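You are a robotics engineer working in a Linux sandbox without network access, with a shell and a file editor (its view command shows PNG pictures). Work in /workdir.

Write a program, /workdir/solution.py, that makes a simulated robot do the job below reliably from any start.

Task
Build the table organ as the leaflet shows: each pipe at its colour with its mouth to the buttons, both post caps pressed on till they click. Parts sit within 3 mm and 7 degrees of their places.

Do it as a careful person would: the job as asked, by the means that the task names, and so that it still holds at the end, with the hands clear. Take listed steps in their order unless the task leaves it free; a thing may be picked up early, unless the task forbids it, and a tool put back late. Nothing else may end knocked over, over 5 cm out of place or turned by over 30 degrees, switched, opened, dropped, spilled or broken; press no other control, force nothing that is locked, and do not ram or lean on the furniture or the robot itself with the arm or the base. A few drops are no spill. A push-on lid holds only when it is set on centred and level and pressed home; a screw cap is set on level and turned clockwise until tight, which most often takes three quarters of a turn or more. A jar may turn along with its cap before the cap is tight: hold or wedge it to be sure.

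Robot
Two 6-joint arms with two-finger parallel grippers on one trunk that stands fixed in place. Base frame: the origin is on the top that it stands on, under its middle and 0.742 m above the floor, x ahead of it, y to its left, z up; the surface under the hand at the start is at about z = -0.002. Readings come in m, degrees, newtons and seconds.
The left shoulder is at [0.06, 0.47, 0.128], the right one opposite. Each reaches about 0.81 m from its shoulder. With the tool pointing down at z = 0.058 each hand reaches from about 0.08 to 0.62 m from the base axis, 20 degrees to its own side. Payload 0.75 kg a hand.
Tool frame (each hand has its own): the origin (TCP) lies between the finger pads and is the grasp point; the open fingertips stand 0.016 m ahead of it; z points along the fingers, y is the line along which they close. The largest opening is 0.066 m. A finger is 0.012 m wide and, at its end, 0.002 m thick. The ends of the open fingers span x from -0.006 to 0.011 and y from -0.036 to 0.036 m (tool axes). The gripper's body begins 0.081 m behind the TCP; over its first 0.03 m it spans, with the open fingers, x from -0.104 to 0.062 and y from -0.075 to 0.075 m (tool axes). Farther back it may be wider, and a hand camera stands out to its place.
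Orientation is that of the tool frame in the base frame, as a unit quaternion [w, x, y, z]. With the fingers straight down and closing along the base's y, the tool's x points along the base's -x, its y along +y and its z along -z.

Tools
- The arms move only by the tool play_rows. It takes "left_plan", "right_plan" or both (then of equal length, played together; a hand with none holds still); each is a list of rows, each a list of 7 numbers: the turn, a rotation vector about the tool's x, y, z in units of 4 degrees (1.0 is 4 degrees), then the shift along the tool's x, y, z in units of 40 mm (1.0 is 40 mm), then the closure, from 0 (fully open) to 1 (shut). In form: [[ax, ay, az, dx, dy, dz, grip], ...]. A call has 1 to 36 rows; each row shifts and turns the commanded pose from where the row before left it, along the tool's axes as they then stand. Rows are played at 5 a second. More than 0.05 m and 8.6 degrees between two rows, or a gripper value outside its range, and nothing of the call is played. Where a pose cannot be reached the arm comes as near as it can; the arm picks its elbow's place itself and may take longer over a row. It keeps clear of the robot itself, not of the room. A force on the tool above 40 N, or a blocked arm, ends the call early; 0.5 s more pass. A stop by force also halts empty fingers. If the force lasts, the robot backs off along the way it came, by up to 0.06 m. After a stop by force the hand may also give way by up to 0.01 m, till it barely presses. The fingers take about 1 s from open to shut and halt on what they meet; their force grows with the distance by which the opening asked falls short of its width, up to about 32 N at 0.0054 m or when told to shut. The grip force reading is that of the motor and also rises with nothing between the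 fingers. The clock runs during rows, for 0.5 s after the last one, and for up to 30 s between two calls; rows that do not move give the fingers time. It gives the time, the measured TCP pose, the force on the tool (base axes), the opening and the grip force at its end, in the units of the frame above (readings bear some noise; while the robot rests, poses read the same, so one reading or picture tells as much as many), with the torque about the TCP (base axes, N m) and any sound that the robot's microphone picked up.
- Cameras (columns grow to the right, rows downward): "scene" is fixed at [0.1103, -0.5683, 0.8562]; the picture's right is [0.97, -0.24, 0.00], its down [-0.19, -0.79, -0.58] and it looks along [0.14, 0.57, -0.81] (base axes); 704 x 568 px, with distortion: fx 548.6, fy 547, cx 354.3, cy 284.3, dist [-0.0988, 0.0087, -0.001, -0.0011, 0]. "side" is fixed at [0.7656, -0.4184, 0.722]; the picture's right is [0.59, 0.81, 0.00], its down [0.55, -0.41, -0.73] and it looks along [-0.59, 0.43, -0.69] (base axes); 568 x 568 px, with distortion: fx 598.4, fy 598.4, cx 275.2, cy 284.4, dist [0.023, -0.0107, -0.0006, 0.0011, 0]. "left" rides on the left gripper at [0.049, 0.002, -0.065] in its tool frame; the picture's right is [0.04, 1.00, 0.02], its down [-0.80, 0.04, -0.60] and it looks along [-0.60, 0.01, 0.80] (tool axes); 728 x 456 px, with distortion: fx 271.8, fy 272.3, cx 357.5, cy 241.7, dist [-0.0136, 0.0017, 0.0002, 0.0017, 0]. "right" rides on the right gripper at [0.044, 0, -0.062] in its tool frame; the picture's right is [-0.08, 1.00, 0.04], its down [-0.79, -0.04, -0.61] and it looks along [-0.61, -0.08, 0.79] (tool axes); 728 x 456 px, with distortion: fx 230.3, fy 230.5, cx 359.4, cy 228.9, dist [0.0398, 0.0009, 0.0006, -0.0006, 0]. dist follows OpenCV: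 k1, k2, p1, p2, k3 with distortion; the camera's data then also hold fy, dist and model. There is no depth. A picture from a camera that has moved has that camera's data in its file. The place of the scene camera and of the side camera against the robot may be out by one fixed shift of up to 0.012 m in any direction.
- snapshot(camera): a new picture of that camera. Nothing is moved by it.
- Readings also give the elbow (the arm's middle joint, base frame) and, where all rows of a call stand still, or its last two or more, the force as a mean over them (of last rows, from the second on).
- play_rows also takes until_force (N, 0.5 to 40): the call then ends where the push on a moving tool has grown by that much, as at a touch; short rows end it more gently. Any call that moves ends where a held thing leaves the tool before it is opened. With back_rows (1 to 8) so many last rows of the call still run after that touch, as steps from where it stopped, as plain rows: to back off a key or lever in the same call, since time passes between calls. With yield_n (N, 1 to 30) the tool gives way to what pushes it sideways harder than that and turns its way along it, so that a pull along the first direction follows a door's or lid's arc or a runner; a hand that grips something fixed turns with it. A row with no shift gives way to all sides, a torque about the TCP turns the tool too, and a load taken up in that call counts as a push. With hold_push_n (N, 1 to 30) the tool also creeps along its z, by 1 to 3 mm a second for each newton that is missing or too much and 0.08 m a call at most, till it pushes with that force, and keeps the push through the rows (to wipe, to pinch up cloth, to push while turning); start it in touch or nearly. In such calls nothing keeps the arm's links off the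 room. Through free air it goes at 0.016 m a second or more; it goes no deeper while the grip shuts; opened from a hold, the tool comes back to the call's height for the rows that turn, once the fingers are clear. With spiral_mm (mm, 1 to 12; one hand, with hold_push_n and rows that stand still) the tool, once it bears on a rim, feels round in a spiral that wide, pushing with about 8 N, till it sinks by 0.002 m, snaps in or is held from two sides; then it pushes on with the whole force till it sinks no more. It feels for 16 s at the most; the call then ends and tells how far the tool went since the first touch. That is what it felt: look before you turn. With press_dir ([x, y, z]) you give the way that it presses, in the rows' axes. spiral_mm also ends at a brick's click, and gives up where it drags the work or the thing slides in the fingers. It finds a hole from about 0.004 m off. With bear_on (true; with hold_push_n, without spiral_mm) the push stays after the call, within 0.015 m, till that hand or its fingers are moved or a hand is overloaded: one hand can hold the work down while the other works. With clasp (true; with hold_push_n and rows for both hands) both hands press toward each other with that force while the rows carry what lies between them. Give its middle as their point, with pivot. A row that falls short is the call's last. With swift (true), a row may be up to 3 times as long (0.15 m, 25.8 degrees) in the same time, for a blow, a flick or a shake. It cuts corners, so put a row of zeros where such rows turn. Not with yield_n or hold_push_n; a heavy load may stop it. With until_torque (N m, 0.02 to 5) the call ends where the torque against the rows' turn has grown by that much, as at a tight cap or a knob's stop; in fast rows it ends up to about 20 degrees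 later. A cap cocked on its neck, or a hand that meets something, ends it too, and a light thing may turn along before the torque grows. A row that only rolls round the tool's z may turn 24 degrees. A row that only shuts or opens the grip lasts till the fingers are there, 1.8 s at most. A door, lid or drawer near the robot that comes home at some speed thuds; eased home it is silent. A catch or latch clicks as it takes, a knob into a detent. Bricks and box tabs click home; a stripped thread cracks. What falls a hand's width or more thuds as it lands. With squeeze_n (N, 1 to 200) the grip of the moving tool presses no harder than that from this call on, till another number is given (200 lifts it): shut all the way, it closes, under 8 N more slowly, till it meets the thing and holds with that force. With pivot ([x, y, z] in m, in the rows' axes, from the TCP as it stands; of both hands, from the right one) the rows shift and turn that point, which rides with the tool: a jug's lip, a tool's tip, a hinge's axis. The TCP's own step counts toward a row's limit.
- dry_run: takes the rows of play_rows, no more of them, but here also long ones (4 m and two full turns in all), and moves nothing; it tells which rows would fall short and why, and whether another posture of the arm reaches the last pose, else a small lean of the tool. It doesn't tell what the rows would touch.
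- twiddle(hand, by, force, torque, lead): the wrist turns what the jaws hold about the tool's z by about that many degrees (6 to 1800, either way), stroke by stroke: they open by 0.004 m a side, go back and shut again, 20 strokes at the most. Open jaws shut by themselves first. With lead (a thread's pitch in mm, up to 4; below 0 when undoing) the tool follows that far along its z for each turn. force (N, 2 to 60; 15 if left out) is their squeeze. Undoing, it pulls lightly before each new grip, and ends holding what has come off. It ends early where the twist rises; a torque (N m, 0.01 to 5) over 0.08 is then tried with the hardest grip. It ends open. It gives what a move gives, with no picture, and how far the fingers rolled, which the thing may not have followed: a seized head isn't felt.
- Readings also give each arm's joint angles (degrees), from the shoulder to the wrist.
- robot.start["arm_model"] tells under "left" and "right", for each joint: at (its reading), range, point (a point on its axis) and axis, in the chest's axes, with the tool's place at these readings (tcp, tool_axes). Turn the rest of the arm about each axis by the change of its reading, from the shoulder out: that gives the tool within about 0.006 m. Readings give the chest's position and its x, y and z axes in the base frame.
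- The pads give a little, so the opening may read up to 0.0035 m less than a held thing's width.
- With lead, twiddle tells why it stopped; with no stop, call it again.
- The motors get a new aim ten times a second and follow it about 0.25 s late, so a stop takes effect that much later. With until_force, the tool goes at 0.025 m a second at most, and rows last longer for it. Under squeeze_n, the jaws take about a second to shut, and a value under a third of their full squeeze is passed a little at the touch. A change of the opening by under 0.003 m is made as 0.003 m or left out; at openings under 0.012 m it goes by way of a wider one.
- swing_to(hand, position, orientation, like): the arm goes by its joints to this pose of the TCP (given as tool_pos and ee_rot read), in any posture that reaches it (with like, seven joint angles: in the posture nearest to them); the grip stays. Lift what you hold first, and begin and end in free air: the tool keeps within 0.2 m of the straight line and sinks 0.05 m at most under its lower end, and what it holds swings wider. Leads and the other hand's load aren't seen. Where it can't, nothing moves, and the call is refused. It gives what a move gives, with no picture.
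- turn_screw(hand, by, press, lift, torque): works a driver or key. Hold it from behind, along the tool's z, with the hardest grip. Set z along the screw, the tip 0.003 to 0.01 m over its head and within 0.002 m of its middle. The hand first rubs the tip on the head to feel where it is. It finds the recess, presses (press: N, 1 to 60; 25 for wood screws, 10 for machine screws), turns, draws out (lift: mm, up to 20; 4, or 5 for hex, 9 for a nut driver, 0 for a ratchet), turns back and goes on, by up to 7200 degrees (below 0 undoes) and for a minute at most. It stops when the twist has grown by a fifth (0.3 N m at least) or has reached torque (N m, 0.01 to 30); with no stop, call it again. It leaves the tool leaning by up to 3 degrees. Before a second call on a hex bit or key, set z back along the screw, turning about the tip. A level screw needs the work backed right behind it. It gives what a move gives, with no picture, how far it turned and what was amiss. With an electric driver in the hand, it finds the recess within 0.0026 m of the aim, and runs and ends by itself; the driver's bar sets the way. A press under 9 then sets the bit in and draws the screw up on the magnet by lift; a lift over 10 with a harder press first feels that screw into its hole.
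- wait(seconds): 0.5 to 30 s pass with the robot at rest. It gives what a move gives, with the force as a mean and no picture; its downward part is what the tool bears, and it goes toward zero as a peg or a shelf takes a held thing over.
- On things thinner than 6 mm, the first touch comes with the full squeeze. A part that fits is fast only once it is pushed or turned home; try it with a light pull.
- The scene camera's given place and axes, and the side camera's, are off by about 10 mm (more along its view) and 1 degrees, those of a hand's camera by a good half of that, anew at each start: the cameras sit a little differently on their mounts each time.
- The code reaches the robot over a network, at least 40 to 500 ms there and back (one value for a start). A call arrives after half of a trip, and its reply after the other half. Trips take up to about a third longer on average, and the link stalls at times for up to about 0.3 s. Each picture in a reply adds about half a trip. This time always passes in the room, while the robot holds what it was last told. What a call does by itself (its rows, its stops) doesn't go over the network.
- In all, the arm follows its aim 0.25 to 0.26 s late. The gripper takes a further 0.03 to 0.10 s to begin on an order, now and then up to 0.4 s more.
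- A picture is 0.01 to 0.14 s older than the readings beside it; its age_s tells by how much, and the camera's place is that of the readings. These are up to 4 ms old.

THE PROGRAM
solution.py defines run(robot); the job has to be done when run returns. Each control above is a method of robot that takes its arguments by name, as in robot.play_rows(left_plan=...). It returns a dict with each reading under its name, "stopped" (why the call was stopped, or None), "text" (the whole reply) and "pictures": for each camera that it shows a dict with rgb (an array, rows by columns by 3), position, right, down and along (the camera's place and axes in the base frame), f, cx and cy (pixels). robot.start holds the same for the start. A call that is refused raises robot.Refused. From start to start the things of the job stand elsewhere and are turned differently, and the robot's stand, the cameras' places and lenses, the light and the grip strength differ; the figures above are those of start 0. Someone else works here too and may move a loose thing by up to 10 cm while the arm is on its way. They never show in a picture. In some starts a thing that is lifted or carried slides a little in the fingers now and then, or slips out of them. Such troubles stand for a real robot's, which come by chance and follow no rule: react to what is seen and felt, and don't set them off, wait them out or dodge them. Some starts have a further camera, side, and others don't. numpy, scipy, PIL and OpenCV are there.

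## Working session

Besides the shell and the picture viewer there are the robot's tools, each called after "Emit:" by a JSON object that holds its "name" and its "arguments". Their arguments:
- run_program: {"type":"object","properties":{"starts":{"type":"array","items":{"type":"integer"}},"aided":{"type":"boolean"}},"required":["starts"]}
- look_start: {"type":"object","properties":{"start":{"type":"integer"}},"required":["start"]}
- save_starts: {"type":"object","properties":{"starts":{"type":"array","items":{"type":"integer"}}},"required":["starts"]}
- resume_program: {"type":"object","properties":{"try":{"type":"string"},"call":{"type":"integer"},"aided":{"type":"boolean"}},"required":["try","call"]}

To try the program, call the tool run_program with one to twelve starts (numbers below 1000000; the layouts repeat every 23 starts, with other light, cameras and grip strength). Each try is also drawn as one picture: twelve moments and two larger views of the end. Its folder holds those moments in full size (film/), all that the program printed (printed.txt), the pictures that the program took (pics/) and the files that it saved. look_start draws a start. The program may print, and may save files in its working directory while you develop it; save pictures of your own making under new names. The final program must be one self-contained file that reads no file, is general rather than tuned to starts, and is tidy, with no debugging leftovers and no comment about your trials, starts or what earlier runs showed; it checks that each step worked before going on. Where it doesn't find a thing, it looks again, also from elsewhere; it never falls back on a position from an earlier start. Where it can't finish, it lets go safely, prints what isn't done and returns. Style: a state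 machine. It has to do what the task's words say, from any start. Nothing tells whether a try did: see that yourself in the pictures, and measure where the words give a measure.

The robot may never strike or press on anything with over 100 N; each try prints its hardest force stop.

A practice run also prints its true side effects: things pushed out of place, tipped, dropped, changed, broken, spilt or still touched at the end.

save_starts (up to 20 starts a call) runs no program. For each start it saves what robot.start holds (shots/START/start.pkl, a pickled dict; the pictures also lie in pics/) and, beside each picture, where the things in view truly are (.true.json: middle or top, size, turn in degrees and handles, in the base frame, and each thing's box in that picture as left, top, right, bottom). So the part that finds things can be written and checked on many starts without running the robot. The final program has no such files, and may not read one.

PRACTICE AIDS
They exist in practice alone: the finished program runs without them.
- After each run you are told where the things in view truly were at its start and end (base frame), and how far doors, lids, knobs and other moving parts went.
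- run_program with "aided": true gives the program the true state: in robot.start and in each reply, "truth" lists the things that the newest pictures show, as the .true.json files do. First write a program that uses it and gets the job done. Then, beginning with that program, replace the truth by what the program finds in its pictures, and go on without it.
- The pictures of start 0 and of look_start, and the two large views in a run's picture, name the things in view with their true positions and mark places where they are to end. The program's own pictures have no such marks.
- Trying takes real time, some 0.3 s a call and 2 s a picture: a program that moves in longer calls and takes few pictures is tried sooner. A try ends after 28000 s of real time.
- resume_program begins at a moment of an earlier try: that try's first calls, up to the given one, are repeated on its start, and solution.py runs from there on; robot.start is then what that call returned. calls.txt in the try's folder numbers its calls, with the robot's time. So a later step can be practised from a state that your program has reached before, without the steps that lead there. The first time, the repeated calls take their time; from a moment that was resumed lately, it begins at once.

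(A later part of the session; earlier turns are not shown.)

View /workdir/tmp/m1.png

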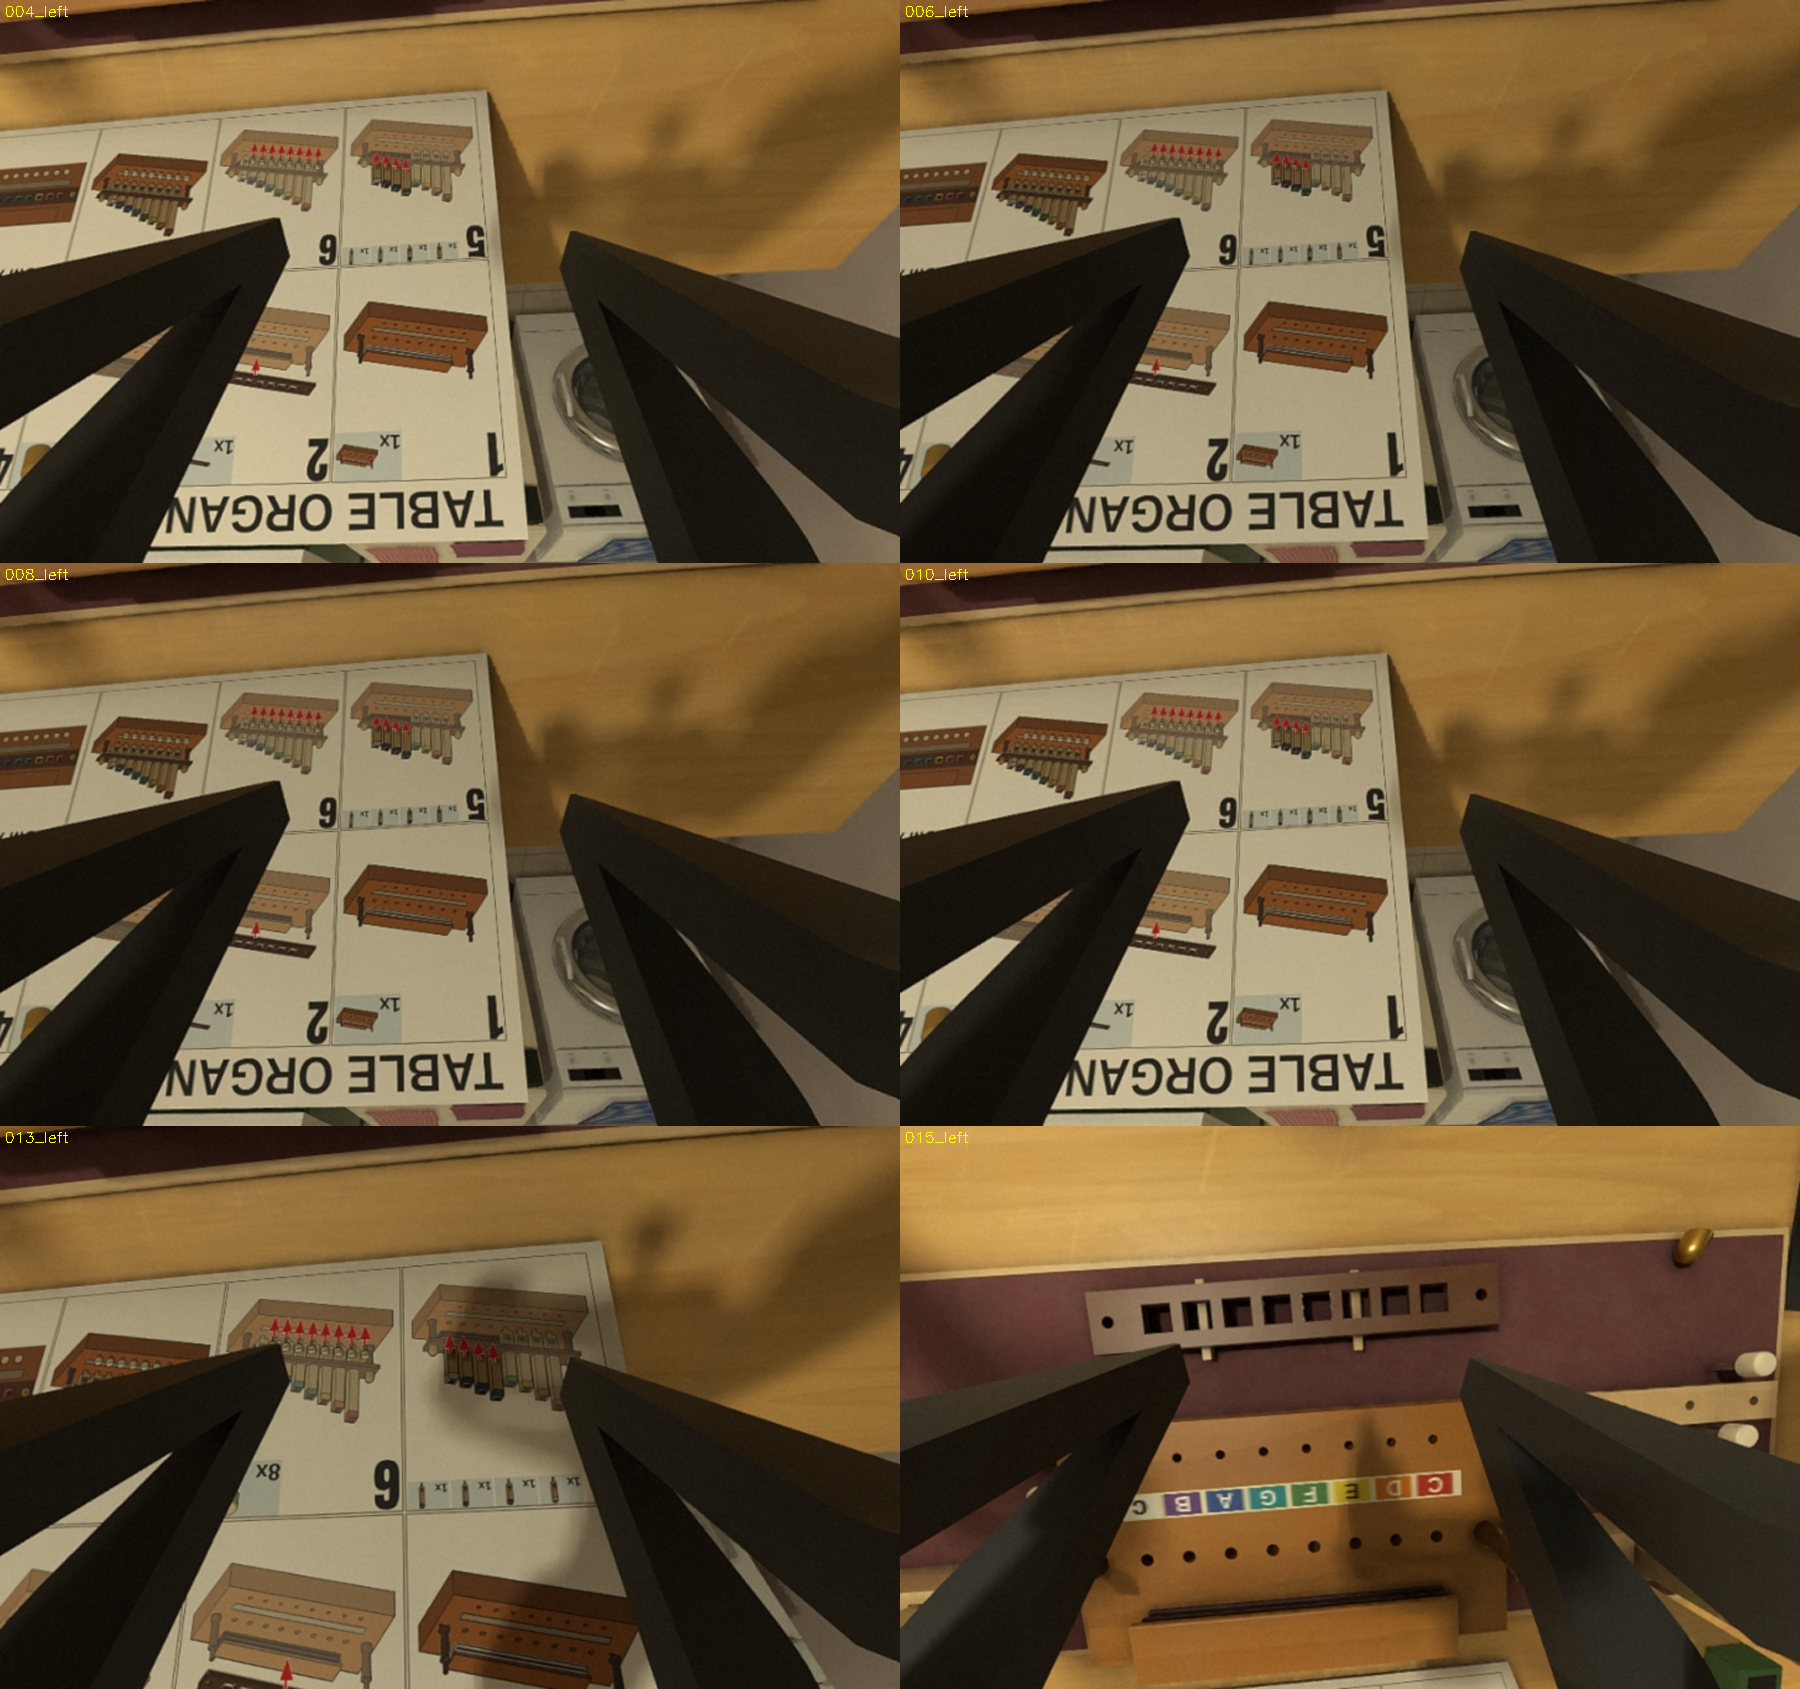

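View /workdir/tmp/m2.png

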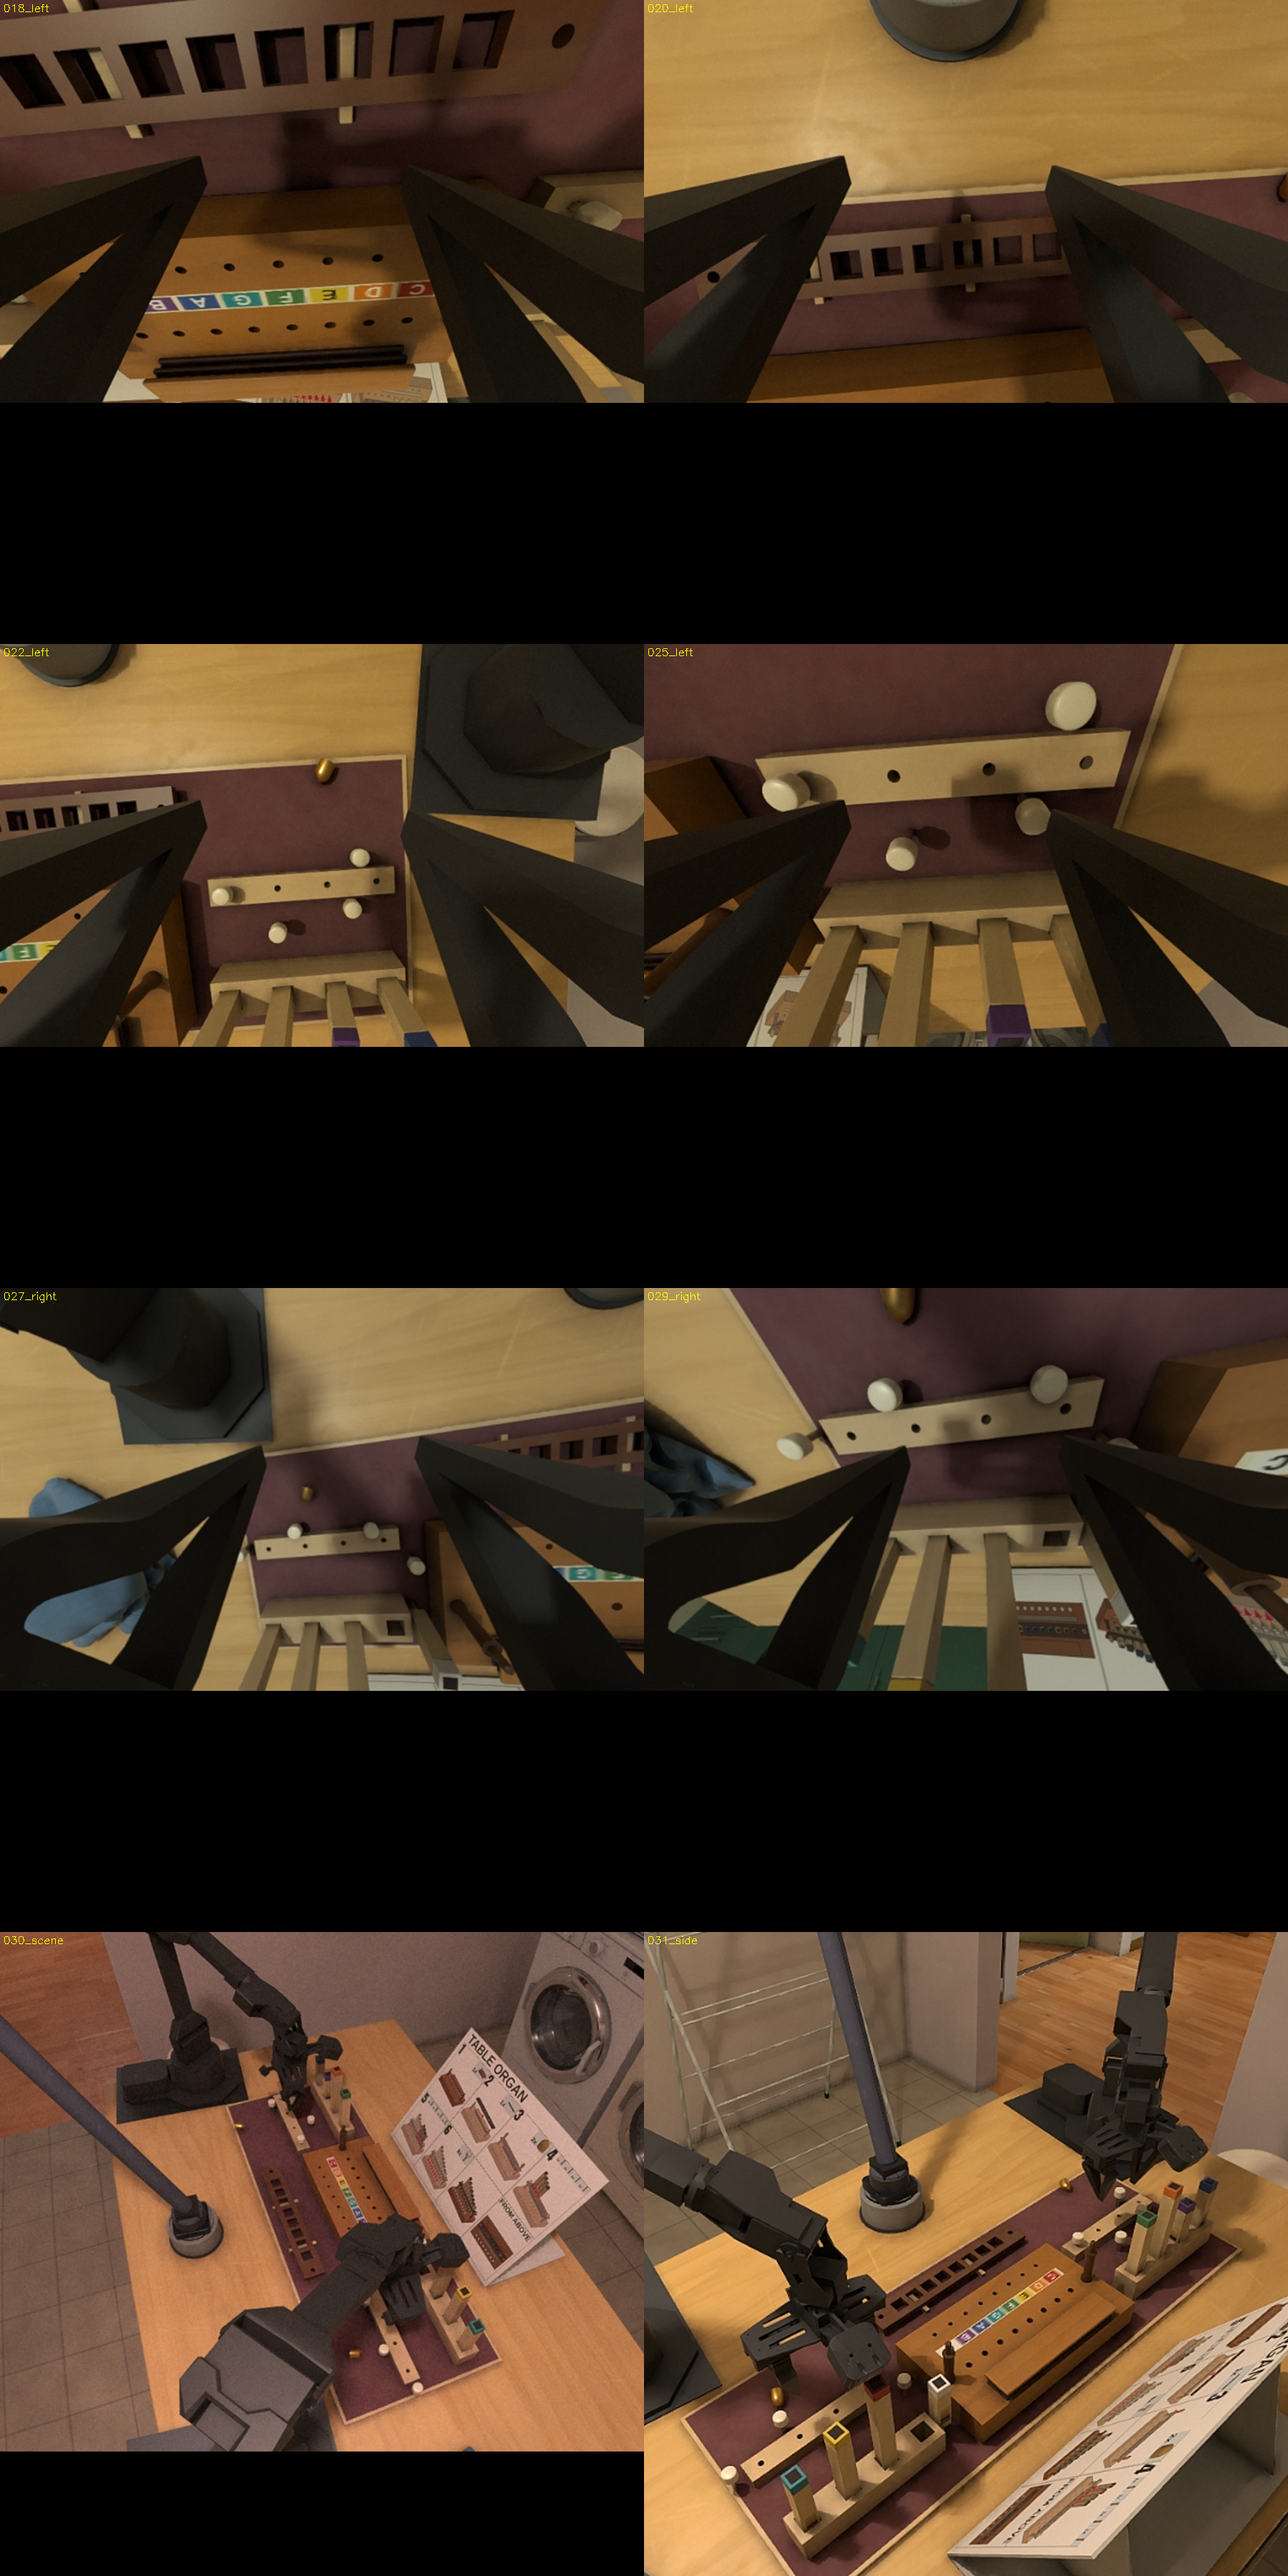

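View /workdir/runs/003_start0/film.png

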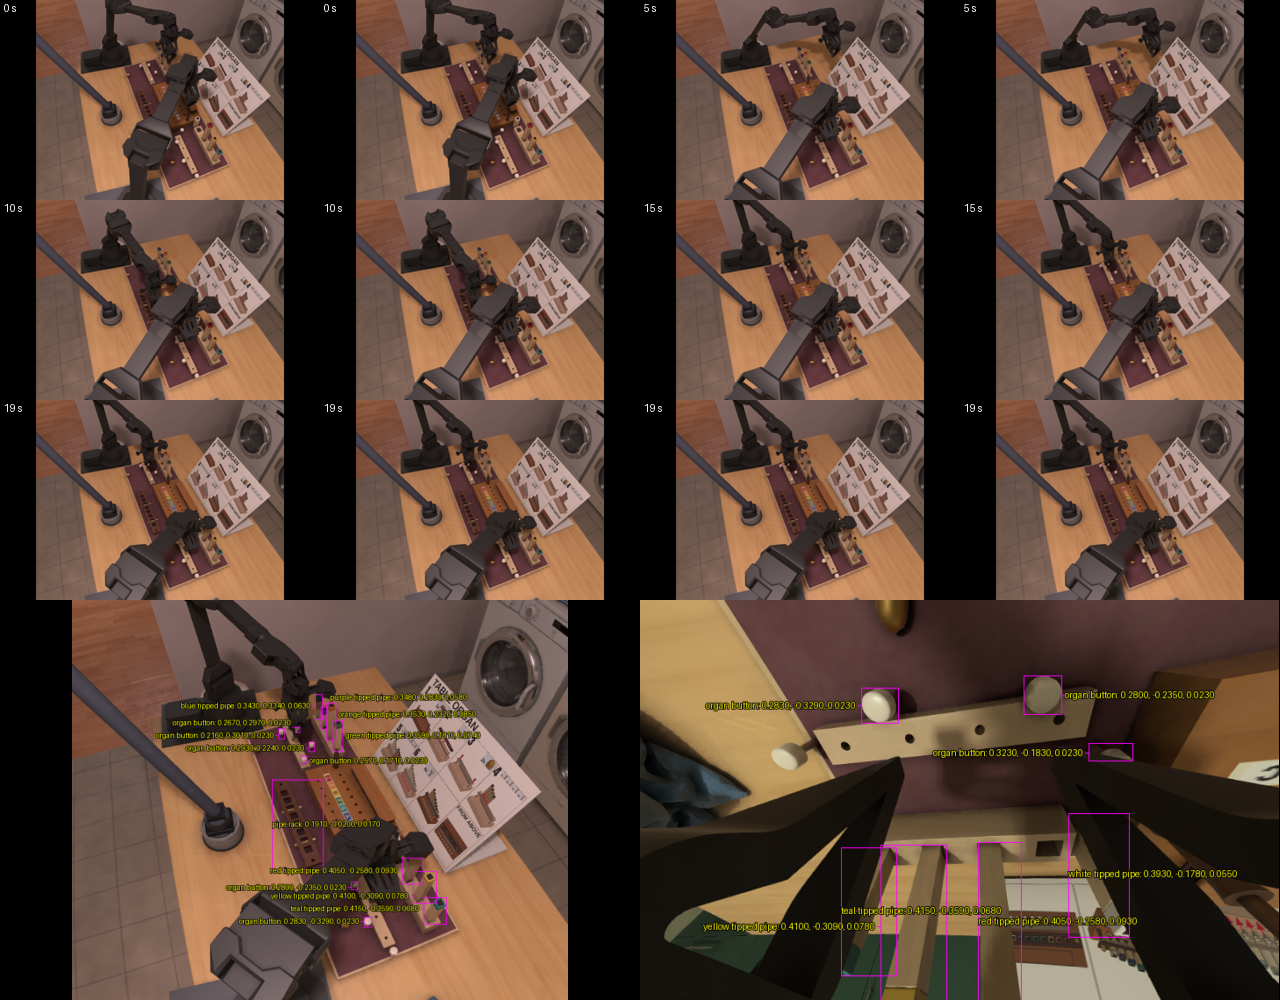

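```bash
cd /workdir; mkdir -p exp; cat > exp/base.py <<'E'
import numpy as np, time, pickle
from scipy.spatial.transform import Rotation as Rot
def rz(a): return Rot.from_euler('z',a,degrees=True).as_matrix()
def ry(a): return Rot.from_euler('y',a,degrees=True).as_matrix()
def rx(a): return Rot.from_euler('x',a,degrees=True).as_matrix()
def Rdown(yaw=0,pitch=0,roll=0):
    return rz(yaw)@ry(-pitch)@np.diag([-1.,1,-1])@rz(roll)
def quat(R):
    x=Rot.from_matrix(R).as_quat(); return [float(x[3]),float(x[0]),float(x[1]),float(x[2])]
def fromq(q): return Rot.from_quat([q[1],q[2],q[3],q[0]]).as_matrix()
SG={'left':-1,'right':1}
def fk(h,q):
    s=SG[h]; q1,q2,_,q4,q5,q6,q7=q
    p=np.array([0.06,-s*0.47,0.128]); R=rz(s*q1)@ry(q2)
    p=p+R@[0.05955,0,0.3]; R=R@ry(q4); p=p+R@[0,0,0.3]
    R=R@rz(s*q5)@ry(q6)@rz(s*q7); p=p+R@[0,0,0.1998]
    return p,R
def ik(h,p,R):
    s=SG[h]; w=np.array(p)-R[:,2]*0.1998-[0.06,-s*0.47,0.128]
    a=np.degrees(np.arctan2(w[1],w[0])); r=np.hypot(w[0],w[1]); d=np.hypot(r,w[2]); L1=np.hypot(.05955,.3); L2=.3; o=np.degrees(np.arctan2(.05955,.3))
    c=(d*d-L1*L1-L2*L2)/(2*L1*L2)
    if abs(c)>1: return None
    e=np.arccos(c); sh=np.arctan2(r,w[2])-np.arctan2(L2*np.sin(e),L1+L2*np.cos(e))
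    q2=np.degrees(sh)-o; q4=np.degrees(e)+o
    M=(rz(a)@ry(q2+q4)).T@R
    x,y,z=Rot.from_matrix(M).as_euler('ZYZ',degrees=True)
    return np.array([s*a,q2,0,q4,s*x,y,s*z])
def okq(q): return q is not None and -100<q[1]<66 and 25<q[3]<170 and abs(q[4])<150 and 15<q[5]<122 and abs(q[6])<170
class Bot:
    def __init__(s,robot):
        s.r=robot; s.last=robot.start; s.log=[]; s.grip={'left':0,'right':0}
        s.cmd={h:s.meas(h) for h in SG}
    def meas(s,h): return np.array(s.last[h+'_tool_pos']),fromq(s.last[h+'_ee_rot'])
    def rec(s,tag,r,**k):
        if 'left_tool_pos' in r: s.last=r
        s.log.append(dict(tag=tag,r={a:b for a,b in r.items()},cmd={h:(c[0].copy(),c[1].copy()) for h,c in s.cmd.items()},**k)); return r
    def save(s): pickle.dump(dict(start=s.r.start,log=s.log),open('log.pkl','wb'))
    def move(s,h,p,R=None,step=0.03,astep=7,hold=0,tag='move',**kw):
        p0,R0=s.cmd[h]; p=np.array(p,float); R=R0 if R is None else R
        rv=Rot.from_matrix(R0.T@R).as_rotvec(); n=int(max(1,np.ceil(np.linalg.norm(p-p0)/step),np.ceil(np.degrees(np.linalg.norm(rv))/astep)))
        rows=[]
        for i in range(n):
            Ri=R0@Rot.from_rotvec(rv*i/n).as_matrix()
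            rows.append([*map(float,np.degrees(rv)/n/4),*map(float,Ri.T@(p-p0)/n/0.04),float(s.grip[h])])
        rows+=[[0,0,0,0,0,0,float(s.grip[h])]]*hold
        s.cmd[h]=(p,R)
        for i in range(0,len(rows),36):
            r=s.rec(tag,s.r.play_rows(**{h+'_plan':rows[i:i+36]},**kw),hand=h)
            if r['stopped']: print('STOPPED',r['stopped']); break
        return r
    def setgrip(s,h,g,**kw):
        s.grip[h]=g
        return s.rec('grip',s.r.play_rows(**{h+'_plan':[[0,0,0,0,0,0,float(g)]]*2},**kw),hand=h)
    def snap(s,c,tag='snap',**k): return s.rec(tag,s.r.snapshot(camera=c),cam=c,**k)
    def err(s,h,p=None,R=None):
        m=s.meas(h); p=s.cmd[h][0] if p is None else p; R=s.cmd[h][1] if R is None else R
        return np.round((m[0]-p)*1000,1),np.round(Rot.from_matrix(m[1]@R.T).as_rotvec(degrees=True),2)
E
cat > exp/e1.py <<'E'
def run(robot):
    b=Bot(robot)
    for h in SG:
        q=b.last[h+'_joint angles']; p,R=fk(h,q); print(h,b.err(h,p,R),ik(h,p,R),q)
    b.move('right',(0.2,-0.33,0.28),Rdown())
    h='left'
    b.move(h,(0.3,0.1,0.25),Rdown(-50,10))
    b.move(h,(0.3,0.03,0.15),Rdown(-50,10))
    def rep(t):
        q=np.array(b.last[h+'_joint angles']); print(t,b.last['time_s'],*b.err(h),np.round(q-ik(h,*b.cmd[h]),2),b.last[h+'_force'])
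    rep('a')
    for i in range(3):
        b.move(h,b.cmd[h][0]); rep('zero')
    b.rec('wait',robot.wait(seconds=5)); rep('wait')
    for ax in range(3):
        for d in [1]*8+[-1]*12+[1]*4:
            p=b.cmd[h][0].copy(); p[ax]+=d*0.001
            b.move(h,p); rep(f'ax{ax} {d}')
    t=time.time(); r=b.snap(h); print(time.time()-t,r['text'],list(r.keys()))
    r=robot.dry_run(left_plan=[[0,0,0,0,0,-8,0]]); print(r)
    b.save()
E
cat exp/base.py exp/e1.py > solution.py
```

```text
(no output)
```

Emit:
{"name": "run_program", "arguments": {"starts": [0]}}

```text
start 0: the program ran to its end; ended at 76 s after 81 calls; force stops 0; side effects: none; picture: runs/004_start0/film.png
truly, at the start (base frame, m): pipe rack middle [0.191, -0.02, 0.017], turned 97.0 degrees; red tipped pipe middle [0.405, -0.258, 0.093], turned 1.0 degrees; organ button middle [0.257, 0.171, 0.023], turned 63.0 degrees; orange tipped pipe middle [0.353, 0.232, 0.085], turned -168.0 degrees; organ button middle [0.293, 0.224, 0.023], turned 120.0 degrees; yellow tipped pipe middle [0.41, -0.309, 0.078], turned -168.0 degrees; organ button middle [0.267, 0.297, 0.023], turned 39.0 degrees; green tipped pipe middle [0.359, 0.181, 0.074], turned 96.0 degrees; organ button middle [0.216, 0.301, 0.023], turned 67.0 degrees; teal tipped pipe middle [0.415, -0.359, 0.068], turned 96.0 degrees; organ button middle [0.323, -0.183, 0.023], turned 158.0 degrees; blue tipped pipe middle [0.343, 0.334, 0.063], turned 96.0 degrees; organ button middle [0.28, -0.235, 0.023], turned -154.0 degrees; purple tipped pipe middle [0.348, 0.283, 0.058], turned 0.0 degrees; organ button middle [0.283, -0.329, 0.023], turned -65.0 degrees; white tipped pipe middle [0.393, -0.178, 0.055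], turned 92.0 degrees
truly, at the end (base frame, m): pipe rack middle [0.191, -0.02, 0.017], turned 97.0 degrees; red tipped pipe middle [0.405, -0.258, 0.093], turned 1.0 degrees; organ button middle [0.257, 0.171, 0.023], turned 63.0 degrees; orange tipped pipe middle [0.353, 0.232, 0.085], turned -168.0 degrees; organ button middle [0.293, 0.224, 0.023], turned 120.0 degrees; yellow tipped pipe middle [0.41, -0.309, 0.078], turned -168.0 degrees; organ button middle [0.267, 0.297, 0.023], turned 39.0 degrees; green tipped pipe middle [0.359, 0.181, 0.074], turned 96.0 degrees; organ button middle [0.216, 0.301, 0.023], turned 67.0 degrees; teal tipped pipe middle [0.415, -0.359, 0.068], turned 96.0 degrees; organ button middle [0.323, -0.183, 0.023], turned 158.0 degrees; blue tipped pipe middle [0.343, 0.334, 0.063], turned 96.0 degrees; organ button middle [0.28, -0.235, 0.023], turned -154.0 degrees; purple tipped pipe middle [0.348, 0.283, 0.058], turned 0.0 degrees; organ button middle [0.283, -0.329, 0.023], turned -65.0 degrees; white tipped pipe middle [0.393, -0.178, 0.055], turned 92.0 degrees
6] [-0.03  0.44  0.    0.47 -0.21 -0.13 -0.04] [0.0, 2.8, -3.7]
ax2 1 61.2 [ 0.1  1.7 -7.7] [ 0.81  0.13 -0.06] [-0.03  0.46  0.    0.62 -0.21 -0.21 -0.03] [-1.1, 2.6, -3.6]
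ax2 1 62.1 [ 0.1  1.6 -8.7] [ 0.81  0.13 -0.06] [-0.03  0.48  0.    0.78 -0.22 -0.4  -0.02] [-0.4, 1.1, -2.2]
ax2 -1 62.9 [ 0.1  1.6 -7.7] [ 0.81  0.13 -0.06] [-0.03  0.46  0.    0.62 -0.21 -0.21 -0.03] [0.7, -2.0, -0.5]
ax2 -1 63.8 [ 0.3  1.4 -6.6] [ 0.81  0.13 -0.06] [-0.03  0.44  0.    0.47 -0.21 -0.13 -0.04] [2.6, -4.2, -0.4]
ax2 -1 64.6 [ 0.4  1.2 -5.6] [ 0.65  0.07 -0.06] [-0.03  0.41  0.    0.31 -0.21 -0.06 -0.04] [0.5, -0.9, -0.5]
ax2 -1 65.5 [ 0.6  0.5 -4.5] [ 0.61 -0.03 -0.06] [-0.03  0.39  0.    0.15 -0.21 -0.08 -0.05] [2.8, -3.6, 0.3]
ax2 -1 66.3 [ 0.7  0.3 -3.4] [ 0.45 -0.09 -0.07] [-0.03  0.37  0.   -0.01 -0.21  0.   -0.06] [0.2, -2.1, -0.6]
ax2 -1 67.2 [ 1.3 -0.4 -2.7] [ 0.3  -0.14 -0.07] [-0.03  0.35  0.   -0.06 -0.2  -0.12 -0.07] [4.3, -5.7, 1.4]
ax2 -1 68.0 [ 1.3 -0.5 -1.8] [ 0.25 -0.24 -0.07] [-0.03  0.32  0.   -0.22 -0.2  -0.04 -0.07] [4.8, -7.0, 0.1]
ax2 -1 68.9 [ 1.3 -0.5 -1.4] [ 0.25 -0.24 -0.07] [-0.03  0.3   0.   -0.27 -0.2  -0.06 -0.08] [4.3, -5.0, 2.2]
ax2 -1 69.7 [ 1.4 -0.7 -0.5] [ 0.04 -0.16 -0.13] [-0.03  0.27  0.   -0.32 -0.2   0.12 -0.09] [4.3, -5.3, 1.7]
ax2 -1 70.6 [ 1.5 -0.7 -0.1] [ 0.04 -0.16 -0.13] [-0.03  0.25  0.   -0.37 -0.2   0.09 -0.09] [3.1, -5.3, 1.4]
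ax2 -1 71.5 [ 1.6 -0.9  0.8] [-0.01 -0.26 -0.13] [-0.03  0.22  0.   -0.52 -0.19  0.17 -0.1 ] [2.9, -5.7, 2.1]
ax2 -1 72.3 [ 1.5 -1.2  0.7] [-0.05 -0.36 -0.12] [-0.03  0.19  0.   -0.37 -0.19  0.05 -0.11] [2.7, -3.9, 2.6]
ax2 1 73.2 [ 1.5 -1.2 -0.3] [-0.05 -0.36 -0.12] [-0.03  0.22  0.   -0.22 -0.19 -0.13 -0.1 ] [2.3, -3.7, 1.7]
ax2 1 74.0 [ 1.4 -0.9 -1.4] [-0.01 -0.26 -0.13] [-0.03  0.25  0.   -0.07 -0.2  -0.21 -0.09] [2.2, -2.1, -0.5]
ax2 1 74.8 [ 1.1 -0.4 -2.7] [ 0.15 -0.2  -0.12] [-0.03  0.27  0.    0.08 -0.2  -0.18 -0.09] [0.5, -0.9, -1.3]
ax2 1 75.7 [ 1.  -0.3 -3.7] [ 0.3  -0.15 -0.12] [-0.03  0.3   0.    0.23 -0.2  -0.36 -0.08] [2.6, -5.1, 0.5]
0.8769834041595459 taken ['stopped', 'text', 'taken', 'pictures']
{'stopped': None, 'text': 'left hand would fall short: row 1 (row 1: joint 5 at its end (1 is at the shoulder); short by 0.107 m and 0.0 degrees; no clear posture reaches the last pose from here)', 'left hand would fall short': 'row 1 (row 1: joint 5 at its end (1 is at the shoulder); short by 0.107 m and 0.0 degrees; no clear posture reaches the last pose from here)', 'pictures': {}}
```

```bash
cd /workdir; ls runs/004*; head -84 runs/004*/printed.txt | tr -s ' '
```

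```text
calls.txt
film
film.png
log.pkl
pics
printed.txt
solution.py
left (array([0.8, 0.1, 0.5]), array([ 0.03, -0.09, 0.05])) [51.9 16.5 0. 67.2 0.1 97.8 51.4] [51.9, 16.5, 0.0, 67.2, 0.1, 97.8, 51.4]
right (array([ 0.3, -0.3, -0.2]), array([-0.08, -0.05, -0.06])) [51.1 11.8 0. 73.6 0.2 95.7 50.6] [51.1, 11.8, 0.0, 73.6, 0.2, 95.7, 50.6]
a 6.2 [0.4 5.1 0.5] [ 0.25 -0. -0.23] [-0.23 -0.7 0. 1.03 -0.1 -0.06 -0.48] [-3.2, 7.1, -2.3]
zero 7.0 [0.7 4.8 0.1] [ 0.19 -0.1 -0.13] [-0.23 -0.7 0. 1.03 -0.1 -0.16 -0.48] [-3.3, 7.5, -1.6]
zero 7.9 [0.7 4.8 0.1] [ 0.19 -0.1 -0.13] [-0.23 -0.7 0. 1.03 -0.1 -0.16 -0.48] [-3.9, 7.3, -0.7]
zero 8.7 [0.7 4.8 0.1] [ 0.19 -0.1 -0.13] [-0.23 -0.7 0. 1.03 -0.1 -0.16 -0.48] [-3.0, 7.2, -1.6]
wait 14.3 [0.7 4.8 0.1] [ 0.19 -0.1 -0.13] [-0.23 -0.7 0. 1.03 -0.1 -0.16 -0.48] [-3.7, 6.8, -1.5]
ax0 1 15.2 [-0.3 4.8 0.1] [ 0.19 -0.1 -0.13] [-0.12 -0.8 0. 1.18 -0.12 -0.21 -0.37] [-3.8, 7.6, -2.1]
ax0 1 16.1 [-0.5 3.1 0.6] [ 0.04 -0.16 -0.13] [-0.01 -0.7 0. 0.94 -0.14 -0.26 -0.25] [-4.1, 7.6, -2.8]
ax0 1 16.9 [-1.5 3.1 0.6] [ 0.16 -0.21 -0.23] [ 0.09 -0.8 0. 1.09 -0.16 -0.32 -0.14] [-3.6, 7.3, -2.6]
ax0 1 17.8 [-1.9 1.6 0.1] [ 0.04 -0.16 -0.13] [ 0.2 -0.5 0. 0.85 -0.18 -0.37 -0.02] [-3.2, 8.3, -2.9]
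ax0 1 18.6 [-3. 1.8 0.2] [ 0.16 -0.21 -0.23] [ 0.31 -0.59 0. 1. -0.2 -0.32 0.09] [-4.1, 6.8, -2.4]
ax0 1 19.5 [-3.1 0.5 0.9] [ 0.04 -0.16 -0.13] [ 0.42 -0.39 0. 0.56 -0.22 -0.08 0.2 ] [-4.4, 8.0, -2.4]
ax0 1 20.3 [-2.7 1.2 0.1] [ 0.14 -0.19 0.03] [ 0.32 -0.49 0. 0.72 -0.24 -0.13 0.32] [-4.6, 7.1, -1.5]
ax0 1 21.2 [-3.7 1.2 0.1] [ 0.14 -0.19 0.03] [ 0.43 -0.6 0. 0.88 -0.26 -0.18 0.43] [-2.8, 7.5, -2.4]
ax0 -1 22.0 [-2.3 1.5 0.1] [ 0.14 -0.19 0.03] [ 0.22 -0.49 0. 0.72 -0.24 -0.13 0.22] [-3.4, 5.5, -1.4]
ax0 -1 22.9 [-1.2 1.4 0.1] [ 0.14 -0.19 0.03] [ 0.12 -0.39 0. 0.56 -0.22 -0.18 0.1 ] [-2.9, 3.1, 0.3]
ax0 -1 23.7 [-0.2 1.2 0.2] [-0.01 -0.25 0.02] [ 0.01 -0.29 0. 0.4 -0.2 -0.12 -0.01] [-1.6, 2.2, -0.5]
ax0 -1 24.6 [1. 0.8 0.2] [-0.01 -0.25 0.02] [-0.1 -0.2 0. 0.25 -0.18 -0.17 -0.12] [1.2, -1.9, 2.2]
ax0 -1 25.4 [2. 0.8 0.2] [-0.01 -0.25 0.02] [-0.21 -0.1 0. 0.09 -0.16 -0.22 -0.24] [1.4, -2.1, 1.1]
ax0 -1 26.3 [2.2 0.4 0.3] [-0.01 -0.26 -0.13] [-0.21 0. 0. -0.06 -0.14 -0.16 -0.35] [2.2, -1.8, 1.6]
ax0 -1 27.1 [ 2.3 -0.2 0. ] [-0.11 -0.21 -0.14] [-0.12 0.1 0. -0.22 -0.12 -0.11 -0.27] [3.3, -5.7, 1.8]
ax0 -1 28.0 [ 2.3 -0.2 -0.4] [ 0.04 -0.16 -0.13] [-0.13 0.2 0. -0.27 -0.1 -0.06 -0.28] [3.7, -5.2, 1.8]
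ax0 -1 28.8 [ 2.5 -0.6 -0.9] [ 0.04 -0.16 -0.13] [-0.14 0.29 0. -0.32 -0.18 -0.01 -0.29] [3.9, -5.4, 1.3]
ax0 -1 29.7 [ 2.2 -0.6 -1.5] [ 0.15 -0.2 -0.07] [-0.15 0.39 0. -0.37 -0.16 0.04 -0.21] [3.9, -5.8, 1.5]
ax0 -1 30.5 [ 3.1 -0.6 -1.7] [ 0.15 -0.2 -0.07] [-0.26 0.49 0. -0.52 -0.14 0.09 -0.32] [3.8, -6.3, 1.4]
ax0 -1 31.4 [ 3.2 -0.5 -3.1] [ 0.2 -0.09 -0.08] [-0.27 0.58 0. -0.37 -0.12 -0.06 -0.34] [4.1, -6.6, 1.3]
ax0 1 32.2 [ 1.9 -0.2 -3.6] [ 0.35 -0.04 -0.07] [-0.16 0.49 0. -0.12 -0.14 -0.11 -0.12] [4.3, -6.3, 1.6]
ax0 1 33.1 [ 0.9 -0.2 -3.6] [ 0.35 -0.04 -0.07] [-0.05 0.39 0. 0.03 -0.16 -0.16 -0.01] [2.8, -5.4, 1.3]
ax0 1 34.0 [-0.1 -0.2 -3.6] [ 0.35 -0.04 -0.07] [ 0.06 0.29 0. 0.18 -0.18 -0.21 0.11] [2.7, -4.3, 0.2]
ax0 1 34.8 [-1.1 -0.2 -3.6] [ 0.35 -0.04 -0.07] [ 0.17 0.2 0. 0.33 -0.2 -0.26 0.22] [1.0, -2.3, -0.6]
ax1 1 35.7 [-1. -1.4 -3.6] [ 0.2 -0.09 -0.08] [ 0.23 0.38 0. 0.04 -0.21 -0.16 0.28] [0.0, -4.2, 1.5]
ax1 1 36.5 [-1.1 -2.1 -5.2] [ 0.35 -0.04 -0.07] [ 0.28 0.56 0. 0.06 -0.22 -0.35 0.33] [3.1, -7.5, 1.2]
ax1 1 37.4 [-0.7 -2.6 -5.5] [ 0.34 -0.03 0.03] [ 0.34 0.75 0. -0.23 -0.23 -0.24 0.39] [4.2, -8.8, 0.6]
ax1 1 38.2 [-0.6 -2.9 -6.1] [0.49 0.02 0.03] [ 0.3 0.93 0. -0.31 -0.24 -0.14 0.34] [4.1, -8.8, 0.8]
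ax1 1 39.1 [-1. -2.6 -6.5] [0.54 0.13 0.03] [ 0.36 0.91 0. -0.1 -0.24 -0.14 0.4 ] [4.2, -8.7, 1.9]
ax1 1 39.9 [-1.9 -2.3 -6.2] [0.49 0.02 0.03] [ 0.42 0.79 0. 0.02 -0.25 -0.23 0.46] [4.7, -8.8, 1.4]
ax1 1 40.8 [-1.5 -2.7 -6.5] [0.49 0.02 0.03] [ 0.38 0.87 0. -0.06 -0.26 -0.23 0.51] [3.8, -8.4, 1.4]
ax1 1 41.6 [-1.3 -2.5 -5.9] [ 0.5 0.02 -0.07] [ 0.33 0.85 0. -0.24 -0.27 -0.13 0.37] [4.9, -8.8, 1.3]
ax1 -1 42.5 [-0.3 -1.2 -6.3] [ 0.6 -0.03 0.04] [ 0.18 0.67 0. 0.14 -0.26 -0.23 0.21] [1.8, -2.6, -1.0]
ax1 -1 43.3 [-0.3 -0.2 -6.3] [ 0.6 -0.03 0.04] [ 0.12 0.49 0. 0.42 -0.25 -0.33 0.16] [2.5, -5.7, -0.4]
ax1 -1 44.2 [-0.4 0.9 -6.3] [ 0.6 -0.03 0.04] [ 0.06 0.31 0. 0.7 -0.24 -0.44 0.1 ] [-0.2, 0.0, -1.4]
ax1 -1 45.0 [-0.5 2.1 -6.4] [0.65 0.08 0.04] [ 0. 0.13 0. 0.99 -0.24 -0.44 0.04] [-1.2, 2.5, -3.0]
ax1 -1 45.9 [-0.5 2.9 -5.4] [ 0.6 -0.03 0.04] [-0.06 -0.05 0. 1.07 -0.23 -0.44 -0.01] [-2.8, 4.5, -2.9]
ax1 -1 46.7 [-0.1 4. -4.7] [0.49 0.02 0.03] [-0.12 -0.24 0. 1.26 -0.22 -0.55 -0.07] [-1.9, 6.2, -2.7]
ax1 -1 47.6 [ 0.6 3. -1.7] [ 0.24 -0.24 0.04] [-0.17 -0.42 0. 0.94 -0.21 -0.46 -0.12] [-3.5, 7.2, -2.9]
ax1 -1 48.5 [ 1. 3.1 -0.3] [ 0.09 -0.3 0.03] [-0.13 -0.5 0. 0.83 -0.2 -0.36 -0.18] [-4.3, 7.7, -2.1]
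ax1 -1 49.3 [1.4 3. 0.3] [-0.01 -0.25 0.02] [-0.19 -0.39 0. 0.62 -0.19 -0.27 -0.23] [-4.5, 7.7, -2.0]
ax1 -1 50.1 [0.8 2.6 1.1] [ 0.04 -0.16 -0.13] [-0.14 -0.47 0. 0.61 -0.18 -0.08 -0.29] [-3.7, 8.5, -2.6]
ax1 -1 51.0 [1. 3.1 0.9] [ 0.1 -0.3 -0.07] [-0.2 -0.56 0. 0.7 -0.17 -0.19 -0.34] [-3.8, 8.0, -2.9]
ax1 -1 51.9 [1.7 3.2 1.7] [ 0.15 -0.2 -0.07] [-0.26 -0.45 0. 0.4 -0.16 0.1 -0.3 ] [-3.3, 8.2, -2.2]
ax1 1 52.7 [1.6 2. 1.7] [ 0.1 -0.3 -0.07] [-0.2 -0.26 0. 0.1 -0.17 0.21 -0.24] [-0.5, 2.0, -0.3]
ax1 1 53.6 [2. 0.1 1.8] [-0.05 -0.36 -0.12] [-0.14 -0.07 0. -0.19 -0.18 0.02 -0.19] [1.1, -0.4, 0.2]
ax1 1 54.4 [ 2. -0.9 1.3] [-0.05 -0.36 -0.12] [-0.09 0.11 0. -0.38 -0.19 0.03 -0.13] [2.1, -4.4, 1.6]
ax1 1 55.3 [ 1.3 -0.9 -1.3] [-0.01 -0.26 -0.13] [-0.03 0.3 0. -0.17 -0.2 -0.16 -0.08] [3.5, -5.7, 2.3]
ax2 1 56.1 [ 1.3 -0.9 -2.3] [-0.01 -0.26 -0.13] [-0.03 0.32 0. -0.02 -0.2 -0.34 -0.07] [2.4, -5.2, 0.8]
ax2 1 57.0 [ 1.1 -0.4 -3.4] [ 0.3 -0.14 -0.07] [-0.03 0.35 0. 0.14 -0.2 -0.32 -0.07] [0.7, -2.1, -0.3]
ax2 1 57.8 [ 0.8 0.5 -4.8] [ 0.45 -0.09 -0.07] [-0.03 0.37 0. 0.29 -0.21 -0.2 -0.06] [-0.7, 1.5, -2.4]
ax2 1 58.7 [ 0.7 0.7 -5.8] [ 0.61 -0.03 -0.06] [-0.03 0.39 0. 0.45 -0.21 -0.38 -0.05] [1.1, 0.5, -0.8]
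ax2 1 59.5 [ 0.2 1.6 -6.9] [ 0.65 0.07 -0.06] [-0.03 0.41 0. 0.61 -0.21 -0.26 -0.04] [-0.7, 2.7, -2.6]
ax2 1 60.4 [ 0.1 1.6 -6.7] [ 0.81 0.13 -0.06] [-0.03 0.44 0. 0.47 -0.21 -0.13 -0.04] [0.0, 2.8, -3.7]
ax2 1 61.2 [ 0.1 1.7 -7.7] [ 0.81 0.13 -0.06] [-0.03 0.46 0. 0.62 -0.21 -0.21 -0.03] [-1.1, 2.6, -3.6]
ax2 1 62.1 [ 0.1 1.6 -8.7] [ 0.81 0.13 -0.06] [-0.03 0.48 0. 0.78 -0.22 -0.4 -0.02] [-0.4, 1.1, -2.2]
ax2 -1 62.9 [ 0.1 1.6 -7.7] [ 0.81 0.13 -0.06] [-0.03 0.46 0. 0.62 -0.21 -0.21 -0.03] [0.7, -2.0, -0.5]
ax2 -1 63.8 [ 0.3 1.4 -6.6] [ 0.81 0.13 -0.06] [-0.03 0.44 0. 0.47 -0.21 -0.13 -0.04] [2.6, -4.2, -0.4]
ax2 -1 64.6 [ 0.4 1.2 -5.6] [ 0.65 0.07 -0.06] [-0.03 0.41 0. 0.31 -0.21 -0.06 -0.04] [0.5, -0.9, -0.5]
ax2 -1 65.5 [ 0.6 0.5 -4.5] [ 0.61 -0.03 -0.06] [-0.03 0.39 0. 0.15 -0.21 -0.08 -0.05] [2.8, -3.6, 0.3]
ax2 -1 66.3 [ 0.7 0.3 -3.4] [ 0.45 -0.09 -0.07] [-0.03 0.37 0. -0.01 -0.21 0. -0.06] [0.2, -2.1, -0.6]
ax2 -1 67.2 [ 1.3 -0.4 -2.7] [ 0.3 -0.14 -0.07] [-0.03 0.35 0. -0.06 -0.2 -0.12 -0.07] [4.3, -5.7, 1.4]
ax2 -1 68.0 [ 1.3 -0.5 -1.8] [ 0.25 -0.24 -0.07] [-0.03 0.32 0. -0.22 -0.2 -0.04 -0.07] [4.8, -7.0, 0.1]
ax2 -1 68.9 [ 1.3 -0.5 -1.4] [ 0.25 -0.24 -0.07] [-0.03 0.3 0. -0.27 -0.2 -0.06 -0.08] [4.3, -5.0, 2.2]
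ax2 -1 69.7 [ 1.4 -0.7 -0.5] [ 0.04 -0.16 -0.13] [-0.03 0.27 0. -0.32 -0.2 0.12 -0.09] [4.3, -5.3, 1.7]
ax2 -1 70.6 [ 1.5 -0.7 -0.1] [ 0.04 -0.16 -0.13] [-0.03 0.25 0. -0.37 -0.2 0.09 -0.09] [3.1, -5.3, 1.4]
ax2 -1 71.5 [ 1.6 -0.9 0.8] [-0.01 -0.26 -0.13] [-0.03 0.22 0. -0.52 -0.19 0.17 -0.1 ] [2.9, -5.7, 2.1]
ax2 -1 72.3 [ 1.5 -1.2 0.7] [-0.05 -0.36 -0.12] [-0.03 0.19 0. -0.37 -0.19 0.05 -0.11] [2.7, -3.9, 2.6]
ax2 1 73.2 [ 1.5 -1.2 -0.3] [-0.05 -0.36 -0.12] [-0.03 0.22 0. -0.22 -0.19 -0.13 -0.1 ] [2.3, -3.7, 1.7]
ax2 1 74.0 [ 1.4 -0.9 -1.4] [-0.01 -0.26 -0.13] [-0.03 0.25 0. -0.07 -0.2 -0.21 -0.09] [2.2, -2.1, -0.5]
ax2 1 74.8 [ 1.1 -0.4 -2.7] [ 0.15 -0.2 -0.12] [-0.03 0.27 0. 0.08 -0.2 -0.18 -0.09] [0.5, -0.9, -1.3]
ax2 1 75.7 [ 1. -0.3 -3.7] [ 0.3 -0.15 -0.12] [-0.03 0.3 0. 0.23 -0.2 -0.36 -0.08] [2.6, -5.1, 0.5]
0.8769834041595459 taken ['stopped', 'text', 'taken', 'pictures']
{'stopped': None, 'text': 'left hand would fall short: row 1 (row 1: joint 5 at its end (1 is at the shoulder); short by 0.107 m and 0.0 degrees; no clear posture reaches the last pose from here)', 'left hand would fall short': 'row 1 (row 1: joint 5 at its end (1 is at the shoulder); short by 0.107 m and 0.0 degrees; no clear posture reaches the last pose from here)', 'pictures': {}}
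```

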